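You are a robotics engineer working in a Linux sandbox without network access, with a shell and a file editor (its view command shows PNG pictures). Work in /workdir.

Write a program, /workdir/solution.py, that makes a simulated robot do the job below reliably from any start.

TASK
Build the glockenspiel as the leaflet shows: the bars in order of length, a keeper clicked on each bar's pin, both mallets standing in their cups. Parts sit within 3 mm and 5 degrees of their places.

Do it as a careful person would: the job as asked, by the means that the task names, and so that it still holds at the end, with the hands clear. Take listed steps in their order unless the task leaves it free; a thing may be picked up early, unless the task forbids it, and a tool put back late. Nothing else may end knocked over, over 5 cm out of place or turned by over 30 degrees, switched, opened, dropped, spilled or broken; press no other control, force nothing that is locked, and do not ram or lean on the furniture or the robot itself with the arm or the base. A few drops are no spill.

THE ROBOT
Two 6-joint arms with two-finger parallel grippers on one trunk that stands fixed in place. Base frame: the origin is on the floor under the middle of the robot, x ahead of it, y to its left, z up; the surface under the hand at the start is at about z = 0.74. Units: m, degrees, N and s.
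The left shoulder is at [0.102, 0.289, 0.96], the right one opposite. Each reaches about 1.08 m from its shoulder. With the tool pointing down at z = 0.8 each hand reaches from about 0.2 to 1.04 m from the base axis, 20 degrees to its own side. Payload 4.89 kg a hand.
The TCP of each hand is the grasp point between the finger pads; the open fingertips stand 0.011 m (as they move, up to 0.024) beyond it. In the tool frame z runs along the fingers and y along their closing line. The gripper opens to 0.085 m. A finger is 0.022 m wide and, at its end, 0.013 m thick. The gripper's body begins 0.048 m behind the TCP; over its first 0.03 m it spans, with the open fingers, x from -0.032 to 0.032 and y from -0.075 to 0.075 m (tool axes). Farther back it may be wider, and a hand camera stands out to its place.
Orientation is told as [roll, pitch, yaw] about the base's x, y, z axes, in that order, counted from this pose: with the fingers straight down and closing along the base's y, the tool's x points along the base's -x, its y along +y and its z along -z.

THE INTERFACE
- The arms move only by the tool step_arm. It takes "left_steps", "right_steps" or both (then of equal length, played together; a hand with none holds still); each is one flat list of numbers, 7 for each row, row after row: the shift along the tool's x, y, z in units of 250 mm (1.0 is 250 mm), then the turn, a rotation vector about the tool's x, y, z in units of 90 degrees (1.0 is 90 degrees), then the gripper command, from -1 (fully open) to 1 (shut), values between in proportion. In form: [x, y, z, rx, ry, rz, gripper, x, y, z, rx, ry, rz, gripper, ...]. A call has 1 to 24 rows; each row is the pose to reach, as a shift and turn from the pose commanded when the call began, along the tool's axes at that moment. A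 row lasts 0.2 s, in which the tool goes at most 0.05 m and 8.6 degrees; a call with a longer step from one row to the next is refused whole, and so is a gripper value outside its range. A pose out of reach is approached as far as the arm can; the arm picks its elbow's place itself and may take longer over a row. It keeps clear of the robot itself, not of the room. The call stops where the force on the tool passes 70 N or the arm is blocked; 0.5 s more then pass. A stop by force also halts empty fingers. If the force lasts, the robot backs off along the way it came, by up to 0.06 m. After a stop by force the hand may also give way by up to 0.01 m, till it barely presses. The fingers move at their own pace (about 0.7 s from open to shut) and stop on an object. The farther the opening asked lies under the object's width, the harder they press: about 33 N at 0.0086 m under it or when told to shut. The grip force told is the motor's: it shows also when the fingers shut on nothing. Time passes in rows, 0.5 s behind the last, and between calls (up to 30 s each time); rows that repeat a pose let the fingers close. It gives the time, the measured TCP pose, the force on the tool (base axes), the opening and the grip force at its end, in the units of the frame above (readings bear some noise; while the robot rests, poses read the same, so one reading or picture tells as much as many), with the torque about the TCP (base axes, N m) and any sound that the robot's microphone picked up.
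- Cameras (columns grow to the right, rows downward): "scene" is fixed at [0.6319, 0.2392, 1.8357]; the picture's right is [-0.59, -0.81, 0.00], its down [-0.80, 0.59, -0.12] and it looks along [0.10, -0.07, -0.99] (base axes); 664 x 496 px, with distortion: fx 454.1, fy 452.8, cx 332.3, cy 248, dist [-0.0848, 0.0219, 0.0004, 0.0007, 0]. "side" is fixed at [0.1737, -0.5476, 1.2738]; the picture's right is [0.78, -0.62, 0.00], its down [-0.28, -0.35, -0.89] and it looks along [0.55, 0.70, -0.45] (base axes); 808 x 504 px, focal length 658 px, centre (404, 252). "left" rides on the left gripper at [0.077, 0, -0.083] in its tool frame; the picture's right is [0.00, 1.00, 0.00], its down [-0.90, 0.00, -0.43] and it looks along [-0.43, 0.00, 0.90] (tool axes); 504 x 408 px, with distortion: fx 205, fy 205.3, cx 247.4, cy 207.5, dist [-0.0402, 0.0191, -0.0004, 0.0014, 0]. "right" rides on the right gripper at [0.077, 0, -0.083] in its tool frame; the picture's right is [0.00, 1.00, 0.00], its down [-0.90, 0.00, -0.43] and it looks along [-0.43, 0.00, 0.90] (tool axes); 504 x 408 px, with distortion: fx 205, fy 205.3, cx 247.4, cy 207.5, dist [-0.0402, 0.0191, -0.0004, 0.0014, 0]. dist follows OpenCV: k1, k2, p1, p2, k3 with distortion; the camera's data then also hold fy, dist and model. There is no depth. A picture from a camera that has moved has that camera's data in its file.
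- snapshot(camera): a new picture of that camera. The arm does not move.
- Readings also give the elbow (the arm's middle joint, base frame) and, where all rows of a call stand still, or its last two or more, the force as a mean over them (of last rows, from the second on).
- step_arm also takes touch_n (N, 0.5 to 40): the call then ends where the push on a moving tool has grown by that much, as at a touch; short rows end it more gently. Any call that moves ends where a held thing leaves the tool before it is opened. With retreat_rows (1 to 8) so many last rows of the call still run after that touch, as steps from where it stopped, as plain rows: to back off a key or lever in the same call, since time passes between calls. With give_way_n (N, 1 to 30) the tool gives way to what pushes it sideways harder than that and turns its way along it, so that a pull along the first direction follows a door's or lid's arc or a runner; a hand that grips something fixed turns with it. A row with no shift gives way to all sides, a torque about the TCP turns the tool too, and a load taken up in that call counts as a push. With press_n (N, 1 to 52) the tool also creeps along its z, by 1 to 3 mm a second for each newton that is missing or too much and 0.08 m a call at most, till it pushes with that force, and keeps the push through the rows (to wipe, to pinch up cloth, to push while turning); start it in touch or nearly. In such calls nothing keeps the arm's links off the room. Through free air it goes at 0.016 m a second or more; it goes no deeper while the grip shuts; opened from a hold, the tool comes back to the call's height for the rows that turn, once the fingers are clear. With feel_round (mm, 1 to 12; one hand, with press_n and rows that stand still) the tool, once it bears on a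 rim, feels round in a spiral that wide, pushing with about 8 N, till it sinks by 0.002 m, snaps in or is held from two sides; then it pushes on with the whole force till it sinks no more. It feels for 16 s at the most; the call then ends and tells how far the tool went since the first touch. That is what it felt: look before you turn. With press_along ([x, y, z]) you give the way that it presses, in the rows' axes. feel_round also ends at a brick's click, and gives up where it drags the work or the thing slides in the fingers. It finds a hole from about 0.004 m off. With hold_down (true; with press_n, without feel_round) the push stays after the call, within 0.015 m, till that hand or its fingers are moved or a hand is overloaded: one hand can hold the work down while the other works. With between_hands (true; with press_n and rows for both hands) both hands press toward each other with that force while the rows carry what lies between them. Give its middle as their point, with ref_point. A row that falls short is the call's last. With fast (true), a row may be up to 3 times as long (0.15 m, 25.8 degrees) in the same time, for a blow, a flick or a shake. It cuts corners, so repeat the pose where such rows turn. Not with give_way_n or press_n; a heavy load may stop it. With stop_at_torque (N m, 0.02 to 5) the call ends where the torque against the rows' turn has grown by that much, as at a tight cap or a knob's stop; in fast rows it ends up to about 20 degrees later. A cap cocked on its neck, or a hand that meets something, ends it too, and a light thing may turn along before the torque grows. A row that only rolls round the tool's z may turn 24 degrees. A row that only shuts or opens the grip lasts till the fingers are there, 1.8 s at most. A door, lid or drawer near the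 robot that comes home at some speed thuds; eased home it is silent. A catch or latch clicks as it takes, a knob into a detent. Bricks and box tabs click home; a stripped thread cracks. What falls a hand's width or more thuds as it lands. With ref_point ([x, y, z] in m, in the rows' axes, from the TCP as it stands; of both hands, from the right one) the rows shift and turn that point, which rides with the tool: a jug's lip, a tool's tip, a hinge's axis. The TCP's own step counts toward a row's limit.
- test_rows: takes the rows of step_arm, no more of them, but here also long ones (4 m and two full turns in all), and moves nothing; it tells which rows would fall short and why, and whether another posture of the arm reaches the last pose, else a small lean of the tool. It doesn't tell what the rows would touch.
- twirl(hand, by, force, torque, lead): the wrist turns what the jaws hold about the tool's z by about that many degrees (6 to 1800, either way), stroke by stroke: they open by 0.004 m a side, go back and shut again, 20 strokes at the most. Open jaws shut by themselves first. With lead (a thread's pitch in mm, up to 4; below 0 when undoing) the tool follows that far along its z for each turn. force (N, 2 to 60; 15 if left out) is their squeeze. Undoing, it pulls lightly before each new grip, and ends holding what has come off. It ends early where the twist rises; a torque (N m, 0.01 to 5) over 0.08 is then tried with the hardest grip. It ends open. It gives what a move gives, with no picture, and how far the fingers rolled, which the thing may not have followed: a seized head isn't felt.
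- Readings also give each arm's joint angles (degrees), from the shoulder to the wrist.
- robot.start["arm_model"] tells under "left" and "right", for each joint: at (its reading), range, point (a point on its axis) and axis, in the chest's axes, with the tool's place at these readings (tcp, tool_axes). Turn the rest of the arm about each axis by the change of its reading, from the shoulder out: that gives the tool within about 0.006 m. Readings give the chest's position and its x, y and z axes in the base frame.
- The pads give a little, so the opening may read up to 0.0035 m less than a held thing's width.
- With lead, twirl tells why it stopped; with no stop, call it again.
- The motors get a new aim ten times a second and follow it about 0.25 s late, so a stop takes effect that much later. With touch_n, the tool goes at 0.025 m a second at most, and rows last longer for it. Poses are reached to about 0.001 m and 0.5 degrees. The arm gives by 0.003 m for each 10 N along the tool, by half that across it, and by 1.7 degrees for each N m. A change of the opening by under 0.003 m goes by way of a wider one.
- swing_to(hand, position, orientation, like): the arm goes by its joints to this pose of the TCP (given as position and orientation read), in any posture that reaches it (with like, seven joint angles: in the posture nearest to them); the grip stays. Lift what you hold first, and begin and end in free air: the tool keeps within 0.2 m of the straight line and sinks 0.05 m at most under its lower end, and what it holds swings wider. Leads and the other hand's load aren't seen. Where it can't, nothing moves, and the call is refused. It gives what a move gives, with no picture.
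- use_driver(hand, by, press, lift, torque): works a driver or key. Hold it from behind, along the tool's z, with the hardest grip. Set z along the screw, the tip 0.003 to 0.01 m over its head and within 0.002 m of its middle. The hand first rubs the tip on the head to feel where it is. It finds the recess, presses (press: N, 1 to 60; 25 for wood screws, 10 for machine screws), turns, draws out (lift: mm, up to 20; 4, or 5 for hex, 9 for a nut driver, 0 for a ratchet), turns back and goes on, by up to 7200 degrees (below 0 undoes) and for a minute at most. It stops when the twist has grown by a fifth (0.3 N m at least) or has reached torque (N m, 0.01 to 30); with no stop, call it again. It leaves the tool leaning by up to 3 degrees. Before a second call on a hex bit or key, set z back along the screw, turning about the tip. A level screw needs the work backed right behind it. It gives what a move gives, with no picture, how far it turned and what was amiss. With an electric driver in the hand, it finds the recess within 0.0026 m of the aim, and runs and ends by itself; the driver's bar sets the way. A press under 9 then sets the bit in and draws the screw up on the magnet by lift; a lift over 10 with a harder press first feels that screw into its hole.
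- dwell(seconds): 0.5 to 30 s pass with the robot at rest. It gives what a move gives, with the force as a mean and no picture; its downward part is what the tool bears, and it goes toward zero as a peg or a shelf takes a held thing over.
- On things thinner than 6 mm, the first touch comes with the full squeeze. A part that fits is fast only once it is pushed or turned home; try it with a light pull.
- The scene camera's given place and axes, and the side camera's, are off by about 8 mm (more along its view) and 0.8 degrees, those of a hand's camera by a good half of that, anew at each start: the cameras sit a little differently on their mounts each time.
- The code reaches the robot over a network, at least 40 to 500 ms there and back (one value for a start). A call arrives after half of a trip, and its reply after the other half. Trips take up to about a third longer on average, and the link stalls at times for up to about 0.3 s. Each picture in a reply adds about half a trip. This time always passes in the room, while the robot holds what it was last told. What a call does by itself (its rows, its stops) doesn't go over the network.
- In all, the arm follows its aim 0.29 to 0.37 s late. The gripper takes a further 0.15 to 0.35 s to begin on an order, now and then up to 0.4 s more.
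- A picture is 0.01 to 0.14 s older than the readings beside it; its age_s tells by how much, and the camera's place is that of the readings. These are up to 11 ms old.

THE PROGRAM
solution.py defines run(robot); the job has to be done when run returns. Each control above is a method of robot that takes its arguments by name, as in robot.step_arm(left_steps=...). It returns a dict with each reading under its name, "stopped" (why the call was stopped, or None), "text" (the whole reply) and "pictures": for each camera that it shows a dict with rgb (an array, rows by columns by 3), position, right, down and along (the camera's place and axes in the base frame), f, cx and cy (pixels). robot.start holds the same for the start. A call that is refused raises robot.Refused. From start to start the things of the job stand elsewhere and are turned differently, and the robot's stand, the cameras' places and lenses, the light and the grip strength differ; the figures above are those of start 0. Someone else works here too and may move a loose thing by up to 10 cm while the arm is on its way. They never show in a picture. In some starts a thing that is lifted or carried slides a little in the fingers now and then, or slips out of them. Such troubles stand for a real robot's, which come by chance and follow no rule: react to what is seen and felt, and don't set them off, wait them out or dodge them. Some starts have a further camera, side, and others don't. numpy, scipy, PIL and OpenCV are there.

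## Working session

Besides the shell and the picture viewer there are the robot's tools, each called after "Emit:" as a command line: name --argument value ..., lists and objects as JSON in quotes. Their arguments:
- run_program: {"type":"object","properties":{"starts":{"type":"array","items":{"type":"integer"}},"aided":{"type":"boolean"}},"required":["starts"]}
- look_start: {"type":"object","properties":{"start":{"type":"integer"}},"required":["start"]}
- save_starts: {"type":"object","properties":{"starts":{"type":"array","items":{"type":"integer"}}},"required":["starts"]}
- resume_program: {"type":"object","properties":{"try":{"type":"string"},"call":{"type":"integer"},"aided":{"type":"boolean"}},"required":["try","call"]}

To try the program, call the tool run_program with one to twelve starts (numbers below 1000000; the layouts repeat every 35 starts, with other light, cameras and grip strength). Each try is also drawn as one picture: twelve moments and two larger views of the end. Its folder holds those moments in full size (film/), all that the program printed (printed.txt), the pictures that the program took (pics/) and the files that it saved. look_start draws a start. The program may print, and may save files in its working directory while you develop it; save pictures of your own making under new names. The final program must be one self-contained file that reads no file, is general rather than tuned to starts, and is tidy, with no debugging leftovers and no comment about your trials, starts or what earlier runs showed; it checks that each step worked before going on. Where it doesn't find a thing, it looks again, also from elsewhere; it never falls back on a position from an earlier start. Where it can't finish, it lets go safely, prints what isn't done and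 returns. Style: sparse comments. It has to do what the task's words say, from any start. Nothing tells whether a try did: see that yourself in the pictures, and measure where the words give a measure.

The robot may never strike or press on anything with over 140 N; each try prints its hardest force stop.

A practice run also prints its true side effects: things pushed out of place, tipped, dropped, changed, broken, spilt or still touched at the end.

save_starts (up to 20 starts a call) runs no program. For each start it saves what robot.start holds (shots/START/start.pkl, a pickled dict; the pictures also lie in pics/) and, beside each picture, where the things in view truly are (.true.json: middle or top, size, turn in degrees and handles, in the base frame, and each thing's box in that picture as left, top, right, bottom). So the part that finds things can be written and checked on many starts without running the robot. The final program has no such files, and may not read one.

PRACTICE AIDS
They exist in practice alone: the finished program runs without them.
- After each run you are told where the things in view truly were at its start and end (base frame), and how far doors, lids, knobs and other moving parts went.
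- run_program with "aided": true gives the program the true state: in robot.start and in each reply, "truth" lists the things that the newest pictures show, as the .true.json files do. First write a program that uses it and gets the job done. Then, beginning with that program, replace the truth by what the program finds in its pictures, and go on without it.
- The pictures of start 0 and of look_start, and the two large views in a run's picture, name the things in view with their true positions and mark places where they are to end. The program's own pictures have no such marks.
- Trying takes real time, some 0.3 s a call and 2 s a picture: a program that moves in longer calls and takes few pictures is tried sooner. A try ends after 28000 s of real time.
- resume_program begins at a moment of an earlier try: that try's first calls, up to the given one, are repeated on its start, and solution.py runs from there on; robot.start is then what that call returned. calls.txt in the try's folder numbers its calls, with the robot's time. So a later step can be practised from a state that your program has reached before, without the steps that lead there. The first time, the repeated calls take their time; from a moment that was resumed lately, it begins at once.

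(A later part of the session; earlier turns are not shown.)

View /workdir/my/a.png

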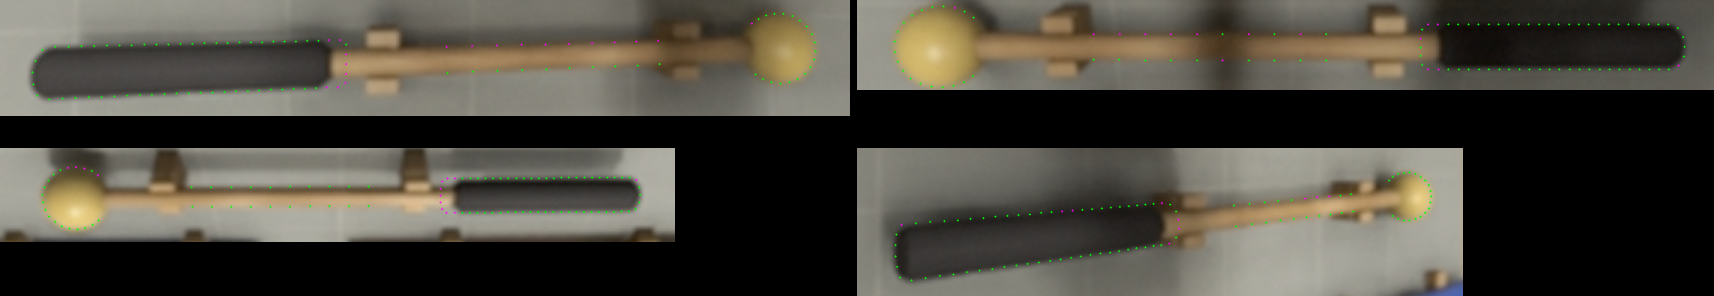

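```bash
cd /workdir; ls; ls src; wc -l src/*; cat src/a_base.py src/b_arm.py src/c_view.py
```

```text
__pycache__
cal0.py
crop.py
dev_util.py
dims.py
dv.py
e1.py
e2.py
e3.py
e4.py
e5.py
e5h.py
e6.py
e7.py
e8.py
explib.py
geo.py
mk.sh
mont.py
my
pics
runs
shots
solution.py
src
st.py
start0
t.py
t1.py
t2.py
t3.py
t4.py
t5.py
t6.py
t7.py
tab.py
a_base.py
b_arm.py
c_view.py
d_fit.py
d_search.py
e_parts.py
f_find.py
  108 src/a_base.py
  127 src/b_arm.py
  100 src/c_view.py
  229 src/d_fit.py
   62 src/d_search.py
  148 src/e_parts.py
  165 src/f_find.py
  939 total
"""Builds the glockenspiel: two rails, eight bars, eight keepers, two mallets."""
import itertools

import cv2
import numpy as np
from scipy.optimize import least_squares
from scipy.spatial.transform import Rotation

MM = 0.001
UP = np.array([0.0, 0.0, 1.0])
DOWNWARD = np.diag([-1.0, 1.0, -1.0])


class Trouble(Exception):
    """A step did not work."""


# ---------------------------------------------------------------- geometry

def unit(v):
    v = np.asarray(v, float)
    return v / np.maximum(np.linalg.norm(v, axis=-1, keepdims=True), 1e-12)


def dist(a, b=0.0):
    return float(np.linalg.norm(np.subtract(a, b)))


def rot(vector):
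    return cv2.Rodrigues(np.array(vector, float))[0]


def rotvec(R):
    return Rotation.from_matrix(R).as_rotvec()


def about(axis, degrees):
    return rot(unit(axis) * np.radians(degrees))


def between(a, b):
    """Rotation vector of the shortest turn from direction a to direction b."""
    a, b = unit(a), unit(b)
    c = np.cross(a, b)
    if dist(c) < 1e-9 and a @ b < 0:
        return np.pi * unit(np.cross(a, [0.6, 0.8, 0.0]))
    return unit(c) * np.arctan2(dist(c), a @ b)


def angle(a, b):
    return float(np.degrees(np.arccos(np.clip(unit(a) @ unit(b), -1, 1))))


def wrap(degrees, period=360.0):
    return (degrees + period / 2) % period - period / 2


def bearing(v):
    return float(np.degrees(np.arctan2(v[1], v[0])))


class Pose:
    def __init__(self, p=(0, 0, 0), R=np.eye(3)):
        self.p, self.R = np.array(p, float), np.array(R, float)

    def __matmul__(self, other):
        return Pose(self.R @ other.p + self.p, self.R @ other.R)

    def __call__(self, points):
        return np.asarray(points, float) @ self.R.T + self.p

    def inv(self):
        return Pose(-self.R.T @ self.p, self.R.T)

    def shifted(self, by):
        return Pose(self.p + by, self.R)

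    def raised(self, by):
        return self.shifted(UP * by)

    def at_height(self, z):
        return self.raised(z - self.p[2])

    def nudged(self, x):
        """Shifted by x[:3] and turned by x[3:] in its own axes."""
        return self @ Pose(x[:3], rot(x[3:6]))

    def turn_to(self, other):
        return float(np.degrees(dist(rotvec(self.R.T @ other.R))))

    @property
    def yaw(self):
        return bearing(self.R[:, 0])

    @property
    def tilt(self):
        return angle(self.R[:, 2], UP)


def flat(x, y, z, yaw=0.0):
    return Pose([x, y, z], about(UP, yaw))


def tool_axes(yaw=0.0, pitch=0.0, roll=0.0):
    """Fingers down, turned by yaw; a positive pitch lifts the camera, a negative one lowers it."""
    return about(UP, yaw) @ about([0, 1, 0], pitch) @ about([1, 0, 0], roll) @ DOWNWARD


# ---------------------------------------------------------------- arms

class Kinematics:
    JOINTS = [0, 1, 3, 4, 5, 6]

    def __init__(self, model, chest):
        pick = lambda key: np.array(model[key], float)[self.JOINTS]
        self.zero, self.limits = pick("at"), pick("range")
        self.points, self.axes = chest(pick("point")), unit(pick("axis")) @ chest.R.T
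        axes = np.array(model["tool_axes"], float).T
        self.tool = chest @ Pose(model["tcp"], Rotation.from_matrix(axes).as_matrix())

    def forward(self, q):
        T, points, axes = Pose(), [], []
        for turn, point, axis in zip(np.radians(q - self.zero), self.points, self.axes):
            points.append(T(point))
            axes.append(T.R @ axis)
            R = rot(axis * turn)
            T = T @ Pose(point - R @ point, R)
        return T @ self.tool, np.array(points), np.array(axes)

    def solve(self, goal, elbow=9.0):
        """Joint angles for a pose with the elbow up, or None."""
        q = self.zero.copy()
        out = goal.p - 0.24 * goal.R[:, 2] - self.points[0]
        if dist(out) > 0.94:
            return None
        swing = wrap(bearing(out) - bearing(self.tool.p - self.points[0]))
        q[0] += swing * self.axes[0, 2]
        for step in range(40):
            T, points, axes = self.forward(q)
            if step == 0:
                spin = rotvec(T.R.T @ rot(between(goal.R[:, 2], T.R[:, 2])) @ goal.R)[2]
                q[5] += np.degrees(spin) * np.sign(axes[5] @ T.R[:, 2])
                continue
            error = np.r_[goal.p - T.p, 0.3 * rotvec(goal.R @ T.R.T)]
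            if dist(error) < 3e-4:
                q[5] = wrap(q[5])
                inside = (q > self.limits[:, 0] + 4).all() and (q < self.limits[:, 1] - 4).all()
                return q if inside and q[2] > elbow and 20 < q[4] < 160 else None
            J = np.vstack([np.cross(axes, T.p - points).T, 0.3 * axes.T])
            change = np.degrees(J.T @ np.linalg.solve(J @ J.T + 2e-5 * np.eye(6), error))
            q += change * min(1.0, 25.0 / np.abs(change).max())
            q[2] = max(q[2], 3.0)
        return None


class Arm:
    FULL = 0.085

    def __init__(self, robot, name):
        self.robot, self.name = robot, name
        start = robot.start
        chest = Pose(start["chest position"], np.array(start["chest axes"], float).T)
        self.kin = Kinematics(start["arm_model"][name], chest)
        self.side = 1 if name == "left" else -1
        self.note(start)
        self.aim = self.pose
        self.opening = self.FULL if self.width > 0.08 else self.width

    def note(self, reply):
        read = lambda key: reply[f"{self.name}_{key}"]
        R = Rotation.from_euler("xyz", read("orientation"), degrees=True).as_matrix() @ DOWNWARD
        self.pose = Pose(read("position"), R)
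        self.force = np.array(read("force"), float)
        self.width, self.squeeze = read("gripper_width"), read("finger_force")
        self.joints = np.array(read("joint angles"), float)[Kinematics.JOINTS]
        self.stopped, self.text = reply["stopped"], reply["text"]

    def reaches(self, pose, elbow=9.0):
        return self.kin.solve(pose, elbow) is not None

    def _heading(self, pose, q):
        """Lean and yaw of the tool, the yaw unwrapped as the wrist has to turn."""
        lean = between(-UP, pose.R[:, 2])
        yaw = bearing((rot(lean).T @ pose.R @ DOWNWARD)[:, 0])
        wrist = self.side * (q[5] - q[0])
        return np.r_[lean, np.radians(wrist + wrap(yaw - wrist))]

    def path(self, stops, speed=0.2, turning=38.0):
        """The rows from the commanded pose through the stops, slowing down at the end."""
        rows, here = [], self.aim
        heading = self._heading(here, self.joints)
        for stop in stops:
            q = self.kin.solve(stop, 4)
            if q is None:
                raise Trouble(f"the {self.name} hand does not reach {stop.p.round(3)}")
            goal = self._heading(stop, q)
            turn = np.degrees(dist(goal[:3], heading[:3]) + abs(goal[3] - heading[3]))
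            n = int(np.ceil(5 * max(dist(stop.p, here.p) / speed, turn / turning, 0.01)))
            shares = list(np.arange(1, n + 1) / n)
            if stop is stops[-1] and (dist(stop.p, here.p) / n > 8 * MM or turn / n > 2):
                shares[-1:] = [1 - 0.35 / n, 1 - 0.08 / n, 1.0]
            for s in shares:
                h = heading + s * (goal - heading)
                rows.append(Pose(here.p + s * (stop.p - here.p), rot(h[:3]) @ rot(UP * h[3]) @ DOWNWARD))
            here, heading = stop, goal
        return rows

    def play(self, rows, **options):
        """Runs the rows; False if the call ended early."""
        grip = float(np.clip(1 - 2 * self.opening / self.FULL, -1, 1))
        while rows:
            part, rows, steps = rows[:24], rows[24:], []
            for row in part:
                change = self.aim.inv() @ row
                steps += [*(change.p / 0.25), *(rotvec(change.R) / (np.pi / 2)), grip]
            self.note(self.robot.step_arm(**{f"{self.name}_steps": [float(s) for s in steps]}, **options))
            self.aim = part[-1]
            if self.stopped or "out of reach" in self.text or "press_n" in options:
                self.aim = self.pose
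                return False
        # The commanded pose is not told; in free air the readings scatter about it.
        off = self.aim.inv() @ self.pose
        if dist(self.force) < 3:
            share = 1.0 if dist(off.p) > 5 * MM else 0.25
            self.aim = self.aim.nudged(share * np.r_[off.p, rotvec(off.R)])
        return True

    def move(self, *stops, speed=0.2, turning=38.0, **options):
        return self.play(self.path(stops, speed, turning), **options)

    def grip(self, opening):
        self.opening = opening
        self.play([self.aim])


# ---------------------------------------------------------------- pictures

# Hue, its tolerance, range of saturation, range of brightness; all relative to the grey mat.
COLOURS = {
    "red": (0, 6, 0.28, 2, 0.5, 9), "orange": (22, 7, 0.3, 2, 1.15, 9), "yellow": (48, 6, 0.4, 2, 0.7, 9),
    "green": (122, 16, 0.16, 2, 0.35, 9), "teal": (182, 12, 0.25, 2, 0.5, 9), "blue": (228, 12, 0.25, 2, 0.45, 9),
    "purple": (280, 14, 0.2, 2, 0.45, 9), "white": (0, 180, -1, 0.13, 1.35, 9), "grey": (0, 180, -1, 0.07, 0.55, 9),
    "pale": (0, 180, -1, 0.17, 0.5, 9), "black": (0, 180, -1, 0.2, 0.01, 0.48), "brown": (18, 6, 0.2, 0.56, 0.3, 1.05),
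    "wood": (33, 6, 0.22, 0.52, 0.5, 9), "straw": (45, 5, 0.33, 0.6, 0.7, 9),
}


def within(x, low, high, soft):
    return np.exp(-(np.maximum(np.maximum(low - x, x - high), 0) / soft) ** 2)


class View:
    """One picture; `mount` corrects the camera's given pose."""

    def __init__(self, picture, mount=Pose(), grey=(150, 150, 150)):
        self.rgb = np.asarray(picture["rgb"], np.float32)
        axes = np.column_stack([picture["right"], picture["down"], picture["along"]])
        self.given = Pose(picture["position"], Rotation.from_matrix(axes).as_matrix())
        self.mount = mount
        self.focal = np.array([picture["f"], picture.get("fy", picture["f"])], float)
        self.centre = np.array([picture["cx"], picture["cy"]], float)
        self.lens = np.array(picture.get("dist", np.zeros(5)), float)
        self.size = np.array(self.rgb.shape[1::-1])
        self.blind = np.zeros(self.rgb.shape[:2], np.uint8)
        self.grey, self.maps = np.array(grey, np.float32), {}

    @property
    def pose(self):
        return self.given @ self.mount

    def pixels(self, local):
        z = np.maximum(local[..., 2], 1e-4)
        x, y = np.clip(local[..., 0] / z, -2, 2), np.clip(local[..., 1] / z, -2, 2)
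        k1, k2, p1, p2, k3 = self.lens
        r2 = x * x + y * y
        g = 1 + r2 * (k1 + r2 * (k2 + r2 * k3))
        bent = [x * g + 2 * p1 * x * y + p2 * (r2 + 2 * x * x), y * g + p1 * (r2 + 2 * y * y) + 2 * p2 * x * y]
        return np.stack(bent, -1) * self.focal + self.centre

    def project(self, points):
        return self.pixels(self.pose.inv()(points))

    def rays(self, pixels):
        K = np.array([[self.focal[0], 0, self.centre[0]], [0, self.focal[1], self.centre[1]], [0, 0, 1]])
        xy = cv2.undistortPoints(np.array(pixels, float).reshape(-1, 1, 2), K, self.lens)[:, 0]
        return unit(np.c_[xy, np.ones(len(xy))] @ self.pose.R.T)

    def on_plane(self, pixels, z):
        rays, eye = self.rays(pixels), self.pose.p
        return eye + rays * ((z - eye[2]) / np.minimum(rays[:, 2], -1e-3))[:, None]

    def colours(self, pixels, image=None):
        image = self.rgb if image is None else image
        xy = np.asarray(pixels, np.float32).reshape(-1, 2)
        padded = np.resize(xy, (len(xy) // 512 + 1, 512, 2))
        out = cv2.remap(image, padded, None, cv2.INTER_LINEAR, borderMode=cv2.BORDER_REPLICATE)
        return out.reshape(-1, *image.shape[2:])[:len(xy)].reshape(np.shape(pixels)[:-1] + image.shape[2:])

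    def shows(self, pixels, margin=3):
        inside = ((pixels > margin) & (pixels < self.size - 1 - margin)).all(-1)
        i = np.clip(np.round(pixels), 0, self.size - 1).astype(int)
        return inside & (self.blind[i[..., 1], i[..., 0]] == 0)

    def hide(self, boxes):
        for box in boxes:
            hull = cv2.convexHull(np.round(self.project(box.corners())).astype(np.int32))
            cv2.fillConvexPoly(self.blind, hull, 1)
        self.blind = cv2.dilate(self.blind, np.ones((5, 5), np.uint8))

    def likeness(self, colour):
        """Per pixel: how well it has that colour, and whether it shows the room at all."""
        if colour not in self.maps:
            r, g, b = cv2.split(cv2.GaussianBlur(self.rgb, (0, 0), 0.7) / self.grey)
            u, v, bright = r - (g + b) / 2, 0.866 * (g - b), np.maximum(np.maximum(r, g), b) + 0.01
            hue, off, dull, vivid, dark, light = COLOURS[colour]
            like = within(wrap(np.degrees(np.arctan2(v, u)) - hue), -off, off, 5)
            like *= within(np.hypot(u, v) / bright, dull, vivid, 0.07)
            like *= within(np.log(bright), np.log(dark), np.log(light), 0.2)
            seen = np.pad(self.blind[1:-1, 1:-1] == 0, 1)
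            self.maps[colour] = np.dstack([like * seen, seen]).astype(np.float32)
        return self.maps[colour]


def mat_grey(views):
    """The commonest dull colour on the table."""
    floor = np.mgrid[0.55:0.95:0.005, -0.35:0.45:0.005, MAT_Z:MAT_Z + 0.001].reshape(3, -1).T
    colours = np.vstack([v.colours(px[v.shows(px)]) for v in views for px in [v.project(floor)]]) + 1
    tint = np.log(colours[:, [0, 2]] / colours[:, [1]])
    dull = (np.abs(tint[:, 0] - tint[:, 1]) < 0.33) & (np.abs(tint).max(1) < 0.22) & (colours[:, 1] > 60)
    tint, colours = tint[dull], colours[dull]
    trials = tint[::len(tint) // 200 + 1]
    near = np.linalg.norm(trials[:, None] - tint, axis=2) < 0.025
    return np.median(colours[near[near.sum(1).argmax()]], axis=0)
```

```bash
cd /workdir; cat src/d_fit.py src/d_search.py
```

```text
# ---------------------------------------------------------------- fitting shapes to pictures

class Box:
    def __init__(self, low, high, pose=Pose(), scale=MM):
        self.low, self.high = np.minimum(low, high) * scale, np.maximum(low, high) * scale
        self.pose = pose

    def placed(self, pose):
        return Box(self.low, self.high, pose @ self.pose, 1.0)

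    def corners(self):
        return self.pose(list(itertools.product(*zip(self.low, self.high))))

    def distance(self, point):
        local = self.pose.inv()(point)
        return dist(local, np.clip(local, self.low, self.high))

    def entry(self, eye, ways):
        """After how many lengths each way from the eye enters the box."""
        origin, ways = self.pose.inv()(eye), ways @ self.pose.R + 1e-9
        a, b = (self.low - origin) / ways, (self.high - origin) / ways
        enter, leave = np.minimum(a, b).max(1), np.maximum(a, b).min(1)
        return np.where((enter < leave) & (leave > 0), enter, np.inf)

    def hides(self, eye, points):
        return self.entry(eye, points - eye) < 1 - MM / np.linalg.norm(points - eye, axis=1)


class Solids:
    """Many boxes, for clearance checks."""

    def __init__(self, boxes):
        self.middle = np.array([box.pose((box.low + box.high) / 2) for box in boxes])
        self.axes = np.array([box.pose.R.T for box in boxes])
        self.half = np.array([(box.high - box.low) / 2 for box in boxes])
        self.corners = np.vstack([box.corners() for box in boxes])

    def lowest(self, pose):
        return pose(self.corners)[:, 2].min()

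    def gap(self, pose, other, far=0.04):
        """The least distance from these boxes, carried to a pose, to the other ones."""
        offset = other.middle - pose(self.middle)[:, None]
        rough = np.abs(np.einsum("jab,ijb->ija", other.axes, offset)) - other.half
        i, j = np.nonzero(rough.max(2) < np.linalg.norm(self.half, axis=1)[:, None] + far)
        A, B = self.axes[i] @ pose.R.T, other.axes[j]
        tests = np.hstack([A, B, unit(np.cross(A[:, :, None], B[:, None]) + 1e-7).reshape(-1, 9, 3)])
        width = lambda axes, half: (np.abs(tests @ axes.transpose(0, 2, 1)) * half[:, None]).sum(2)
        apart = np.abs((tests * offset[i, j][:, None]).sum(2)) - width(A, self.half[i]) - width(B, other.half[j])
        return float(apart.max(1).min(initial=far))


class Shape:
    """Solids that hide things, and the edges of a part that a picture can show. Sizes in mm."""

    def __init__(self, dark=False):
        self.solids, self.edges, self.rounds, self.dark = [], [], [], dark

    def line(self, a, b, out, drop=0.0, n=None):
        """The edge of an upper face; `out` points away from the face, `drop` is the wall under it."""
        a, b = np.array(a, float), np.array(b, float)
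        n = n or int(np.clip(dist(a, b) / 3, 4, 26))
        trim = 1.8 / dist(a, b)
        for s in np.linspace(trim, 1 - trim, n):
            self.edges.append([*(a + s * (b - a)) * MM, *unit(b - a), *out, drop * MM])
        return self

    def block(self, x0, x1, y0, y1, z0, z1, sides="xXyY"):
        self.solids.append(Box([x0, y0, z0], [x1, y1, z1]))
        lines = {"x": ([x0, y0, z1], [x0, y1, z1], [-1, 0, 0]), "X": ([x1, y0, z1], [x1, y1, z1], [1, 0, 0]),
                 "y": ([x0, y0, z1], [x1, y0, z1], [0, -1, 0]), "Y": ([x0, y1, z1], [x1, y1, z1], [0, 1, 0])}
        for side in sides:
            self.line(*lines[side], drop=z1 - z0)
        return self

    def ring(self, x, y, z, radius, n=16):
        for t in np.arange(n) * 2 * np.pi / n:
            c, s = np.cos(t), np.sin(t)
            self.edges.append([(x + radius * c) * MM, (y + radius * s) * MM, z * MM, -s, c, 0, c, s, 0, 0])
        return self

    def rod(self, a, b, radius, n):
        """The two sides of a round rod."""
        a, b = np.array(a, float) * MM, np.array(b, float) * MM

        def outline(eye):
            axis, centres = unit(b - a), np.linspace(a, b, n)
            toward = (eye - a) - axis * ((eye - a) @ axis)
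            k = min(radius * MM / dist(toward), 0.9)
            outs = [k * unit(toward) + s * np.sqrt(1 - k * k) * unit(np.cross(axis, toward)) for s in (1, -1)]
            return np.vstack([np.c_[centres + radius * MM * out, np.tile([*axis, *out, 0], (n, 1))] for out in outs])
        self.rounds.append(outline)
        return self

    def ball(self, centre, radius, toward=(0, 0, 1), spread=180, n=20):
        """The outline of a ball, within `spread` degrees of a direction."""
        centre = np.array(centre, float) * MM

        def outline(eye):
            w = unit(eye - centre)
            u = unit(np.cross(w, np.cross(toward, w) + 1e-9))
            t = np.radians(spread) * ((np.arange(n) + 0.5) / n * 2 - 1)[:, None]
            radial, k = u * np.cos(t) + np.cross(w, u) * np.sin(t), radius * MM / dist(eye, centre)
            out = k * w + np.sqrt(1 - k * k) * radial
            return np.c_[centre + radius * MM * out, np.cross(w, radial), out, np.zeros(n)]
        self.rounds.append(outline)
        return self

    def hull(self, points, n):
        """The outline of the convex body round these points."""
        points = np.array(points, float) * MM
        middle = points.mean(0)

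        def outline(eye):
            w = unit(middle - eye)
            u = unit(np.cross(w, [0.6, 0.8, 0.01]))
            rays = points - eye
            seen = rays @ np.c_[u, np.cross(w, u)] / (rays @ w)[:, None]
            order = cv2.convexHull(np.float32(1000 * seen), returnPoints=False)[:, 0]
            order = np.r_[order, order[0]]
            way = np.r_[0, np.cumsum(np.linalg.norm(np.diff(seen[order], axis=0), axis=1))]
            at = (np.arange(n) + 0.5) / n * way[-1]
            k = np.searchsorted(way, at) - 1
            side = points[order[k + 1]] - points[order[k]]
            P = points[order[k]] + side * ((at - way[k]) / (way[k + 1] - way[k]))[:, None]
            out = unit(np.cross(side, P - eye))
            return np.c_[P, unit(side), out * np.sign((out * (P - middle)).sum(1))[:, None], np.zeros(n)]
        self.rounds.append(outline)
        return self

    def outline(self, eye):
        """Rows of point, tangent, outward direction and wall height."""
        return np.vstack([np.reshape(self.edges, (-1, 10))] + [make(eye) for make in self.rounds])


class Match:
    """Where one picture shows the edges of a shape that lies near a pose."""

    def __init__(self, view, shape, pose, reach, hiding=()):
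        self.view = view
        local = view.pose.inv() @ pose
        eye = local.inv().p
        rows = shape.outline(eye)
        P, tangent, out, drop = rows[:, :3], rows[:, 3:6], rows[:, 6:9], rows[:, 9:]
        pixel = view.pixels(local(P))
        along = unit(view.pixels(local(P + 0.2 * MM * tangent)) - pixel)
        normal = along[:, ::-1] * [1, -1]
        normal *= np.sign(((view.pixels(local(P + 0.2 * MM * out)) - pixel) * normal).sum(1) + 1e-12)[:, None]
        wall = ((view.pixels(local(P - drop * UP)) - pixel) * normal).sum(1)
        keep = view.shows(pixel) & (local(P)[:, 2] > 0.03) & ~((wall > 0.6) & (wall < 3.5))
        keep &= (drop[:, 0] == 0) | (unit(eye - P)[:, 2] > 0.2)
        for box in shape.solids:
            keep &= ~box.hides(eye, P)
        both = pose(np.vstack([P, P + 2 * MM * out]))
        for box in hiding:
            keep &= ~box.hides(view.pose.p, both).reshape(2, -1).any(0)
        self.index = np.flatnonzero(keep)
        self.points, self.normal, pixel, along = P[keep], normal[keep], pixel[keep], along[keep]
        self.offset, self.strength = self.search(pixel, along, reach, shape.dark)
        self.target = (pixel * self.normal).sum(1) + self.offset
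        self.weight = np.clip(self.strength / 0.08, 0, 1) * (self.strength > 0.025)

    def search(self, pixel, along, reach, dark):
        if not len(pixel):
            return np.zeros(0), np.zeros(0)
        t = np.arange(-reach - 1.5, reach + 1.51, 0.5)
        line = pixel[:, None] + t[None, :, None] * self.normal[:, None]
        profile = sum(self.view.colours(line + s * along[:, None]) for s in (-0.8, 0, 0.8)) / 3
        step, t = profile[:, 3:] - profile[:, :-3], t[3:] - 0.75
        mean = unit(profile[:, 3:] + profile[:, :-3] + 20)
        shade = (step * mean).sum(-1)
        change = np.sqrt(shade ** 2 + 4 * np.maximum((step ** 2).sum(-1) - shade ** 2, 0))
        if dark:
            change = np.maximum(shade, 0)
        peak = (change[:, 1:-1] >= change[:, :-2]) & (change[:, 1:-1] >= change[:, 2:])
        score = peak * np.sqrt(change[:, 1:-1]) * np.exp(-0.7 * (t[1:-1] / reach) ** 2)
        row, i = np.arange(len(pixel)), score.argmax(1) + 1
        a, b, c = change[row, i - 1], change[row, i], change[row, i + 1]
        shift = np.clip(0.25 * (c - a) / np.maximum(2 * b - a - c, 1e-6), -0.3, 0.3)
        level = np.linalg.norm(profile[row, i + 1], axis=-1) + 50
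        return t[i] + shift, (b - 0.5 * change.min(1)) / level * peak[row, i - 1]

    def errors(self, pose, mount=None):
        camera = self.view.given @ (mount or self.view.mount)
        return (self.view.pixels((camera.inv() @ pose)(self.points)) * self.normal).sum(1) - self.target


def robust_solve(errors, weights, spread, scale, x=None):
    """Least squares without the outliers; x stays within about `spread` of zero. Gives x and its doubt."""
    free, doubt = np.flatnonzero(spread), np.zeros(len(spread))
    x, prior = np.zeros(len(spread)) if x is None else x.copy(), 1 / spread[free] ** 2
    for i in range(4):
        e = errors(x)
        if i % 2 == 0:
            J = np.column_stack([(errors(x + 1e-5 * (np.arange(len(x)) == k)) - e) / 1e-5 for k in free])
        w = weights / (1 + (e / (scale * (2.0 if i == 0 else 1.0))) ** 2) ** 2
        H = J.T @ (J * w[:, None]) + np.diag(prior)
        x[free] -= np.linalg.solve(H, J.T @ (w * e) + prior * x[free])
    doubt[free] = np.sqrt(np.diag(np.linalg.inv(H)))
    return x, doubt


def freedom(x=0.0, y=0.0, z=0.0, rx=0.0, ry=0.0, rz=0.0):
    return np.r_[np.array([x, y, z]) * MM, np.radians([rx, ry, rz])]


LYING = freedom(x=10, y=10, rz=6)
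LOOSE = freedom(10, 10, 10, 8, 8, 6)


class Fit:
    """The pose of a shape in some pictures, and the share of its edges that were found."""

    def __init__(self, shape, start, views, spread=LYING, reaches=(6, 3, 2, 1.5), hiding=()):
        x = np.zeros(6)
        for reach in reaches:
            matches = [Match(view, shape, start.nudged(x), reach, hiding) for view in views]
            weights = np.concatenate([m.weight for m in matches])

            def errors(step):
                pose = start.nudged(step)
                return np.concatenate([m.errors(pose) for m in matches])
            x, self.doubt = robust_solve(errors, weights, spread, 0.35 * reach, x)
        left = errors(x)
        self.pose, self.change, self.count = start.nudged(x), x, len(left)
        self.share = float((weights * (np.abs(left) < 0.7)).sum() / (len(left) + 3))
        self.closeness = float((weights / (1 + (left / 0.4) ** 2)).sum() / (len(left) + 3))


# ---------------------------------------------------------------- searching pictures by colour

def grid(xs, ys, z):
    return np.array([[x, y, z] for x in xs for y in ys], float)


def border(x0, x1, y0, y1, z, nx, ny):
    """Points along the four sides of a rectangle."""
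    xs, ys = np.linspace(x0, x1, nx + 2)[1:-1], np.linspace(y0, y1, ny + 2)[1:-1]
    return np.vstack([grid(xs, [y0, y1], z), grid([x0, x1], ys, z)])


class Pattern:
    """Groups of colour, weight and points (mm) at which a thing has, or must not have, that colour."""

    def __init__(self, *groups):
        self.groups = [(colour, weight, np.array(points, float) * MM) for colour, weight, points in groups]
        self.random = np.random.default_rng(0)

    def scores(self, p, R, views):
        total = 0.0
        for colour, weight, points in self.groups:
            world = p[:, None] + points @ R.transpose(0, 2, 1)
            found, seen = np.moveaxis(sum(v.colours(v.project(world), v.likeness(colour)) for v in views), -1, 0)
            total = total + weight * ((found + 0.015) / (seen + 0.05)).mean(1)
        return total

    def score(self, pose, views):
        return float(self.scores(pose.p[None], pose.R[None], views)[0])

    def climb(self, poses, views, spread, rounds=14, tries=12):
        """Improves each pose by random steps; gives (score, pose), the best first."""
        p, R = np.array([pose.p for pose in poses]), np.array([pose.R for pose in poses])
        rows = np.arange(len(p))
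        for size in np.geomspace(1.0, 0.1, rounds):
            x = self.random.normal(size=(len(p), tries, 6)) * spread * size
            x[:, 0] = 0
            moved = p[:, None] + x[..., :3] @ R.transpose(0, 2, 1)
            turned = R[:, None] @ Rotation.from_rotvec(x[..., 3:].reshape(-1, 3)).as_matrix().reshape(-1, tries, 3, 3)
            scores = self.scores(moved.reshape(-1, 3), turned.reshape(-1, 3, 3), views).reshape(-1, tries)
            best = scores.argmax(1)
            p, R, top = moved[rows, best], turned[rows, best], scores[rows, best]
        return [(top[i], Pose(p[i], R[i])) for i in np.argsort(-top)]

    def search(self, views, heights, spread, middle=(0.8, 0.08), span=(0.33, 0.65), lying=np.eye(3), count=4):
        """The best few distinct poses whose first colour lies within `span` of `middle`."""
        colour, _, points = self.groups[0]
        spots = np.c_[middle[:2] + self.random.uniform(-1, 1, (40000, 2)) * span, self.random.uniform(*heights, 40000)]
        found, seen = sum(v.colours(v.project(spots + UP * (points @ lying.T)[:, 2].mean()), v.likeness(colour))
                          for v in views).T
        chance = (found / (seen + 0.05)).astype(float) ** 2 + 1e-9
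        spots = self.random.choice(spots, 2500, p=chance / chance.sum())
        R = Rotation.from_rotvec(np.outer(self.random.uniform(-np.pi, np.pi, len(spots)), UP)).as_matrix() @ lying
        p = spots - np.einsum("nij,nj->ni", R, self.random.choice(points, len(spots))) * [1, 1, 0]
        best = np.argsort(-self.scores(p, R, views))[:40]
        result = []
        for score, pose in self.climb([Pose(p[i], R[i]) for i in best], views, spread):
            if all(dist(pose.p, other.p) > 0.015 or pose.turn_to(other) > 12 for _, other in result):
                result.append((score, pose))
        return result[:count]
```

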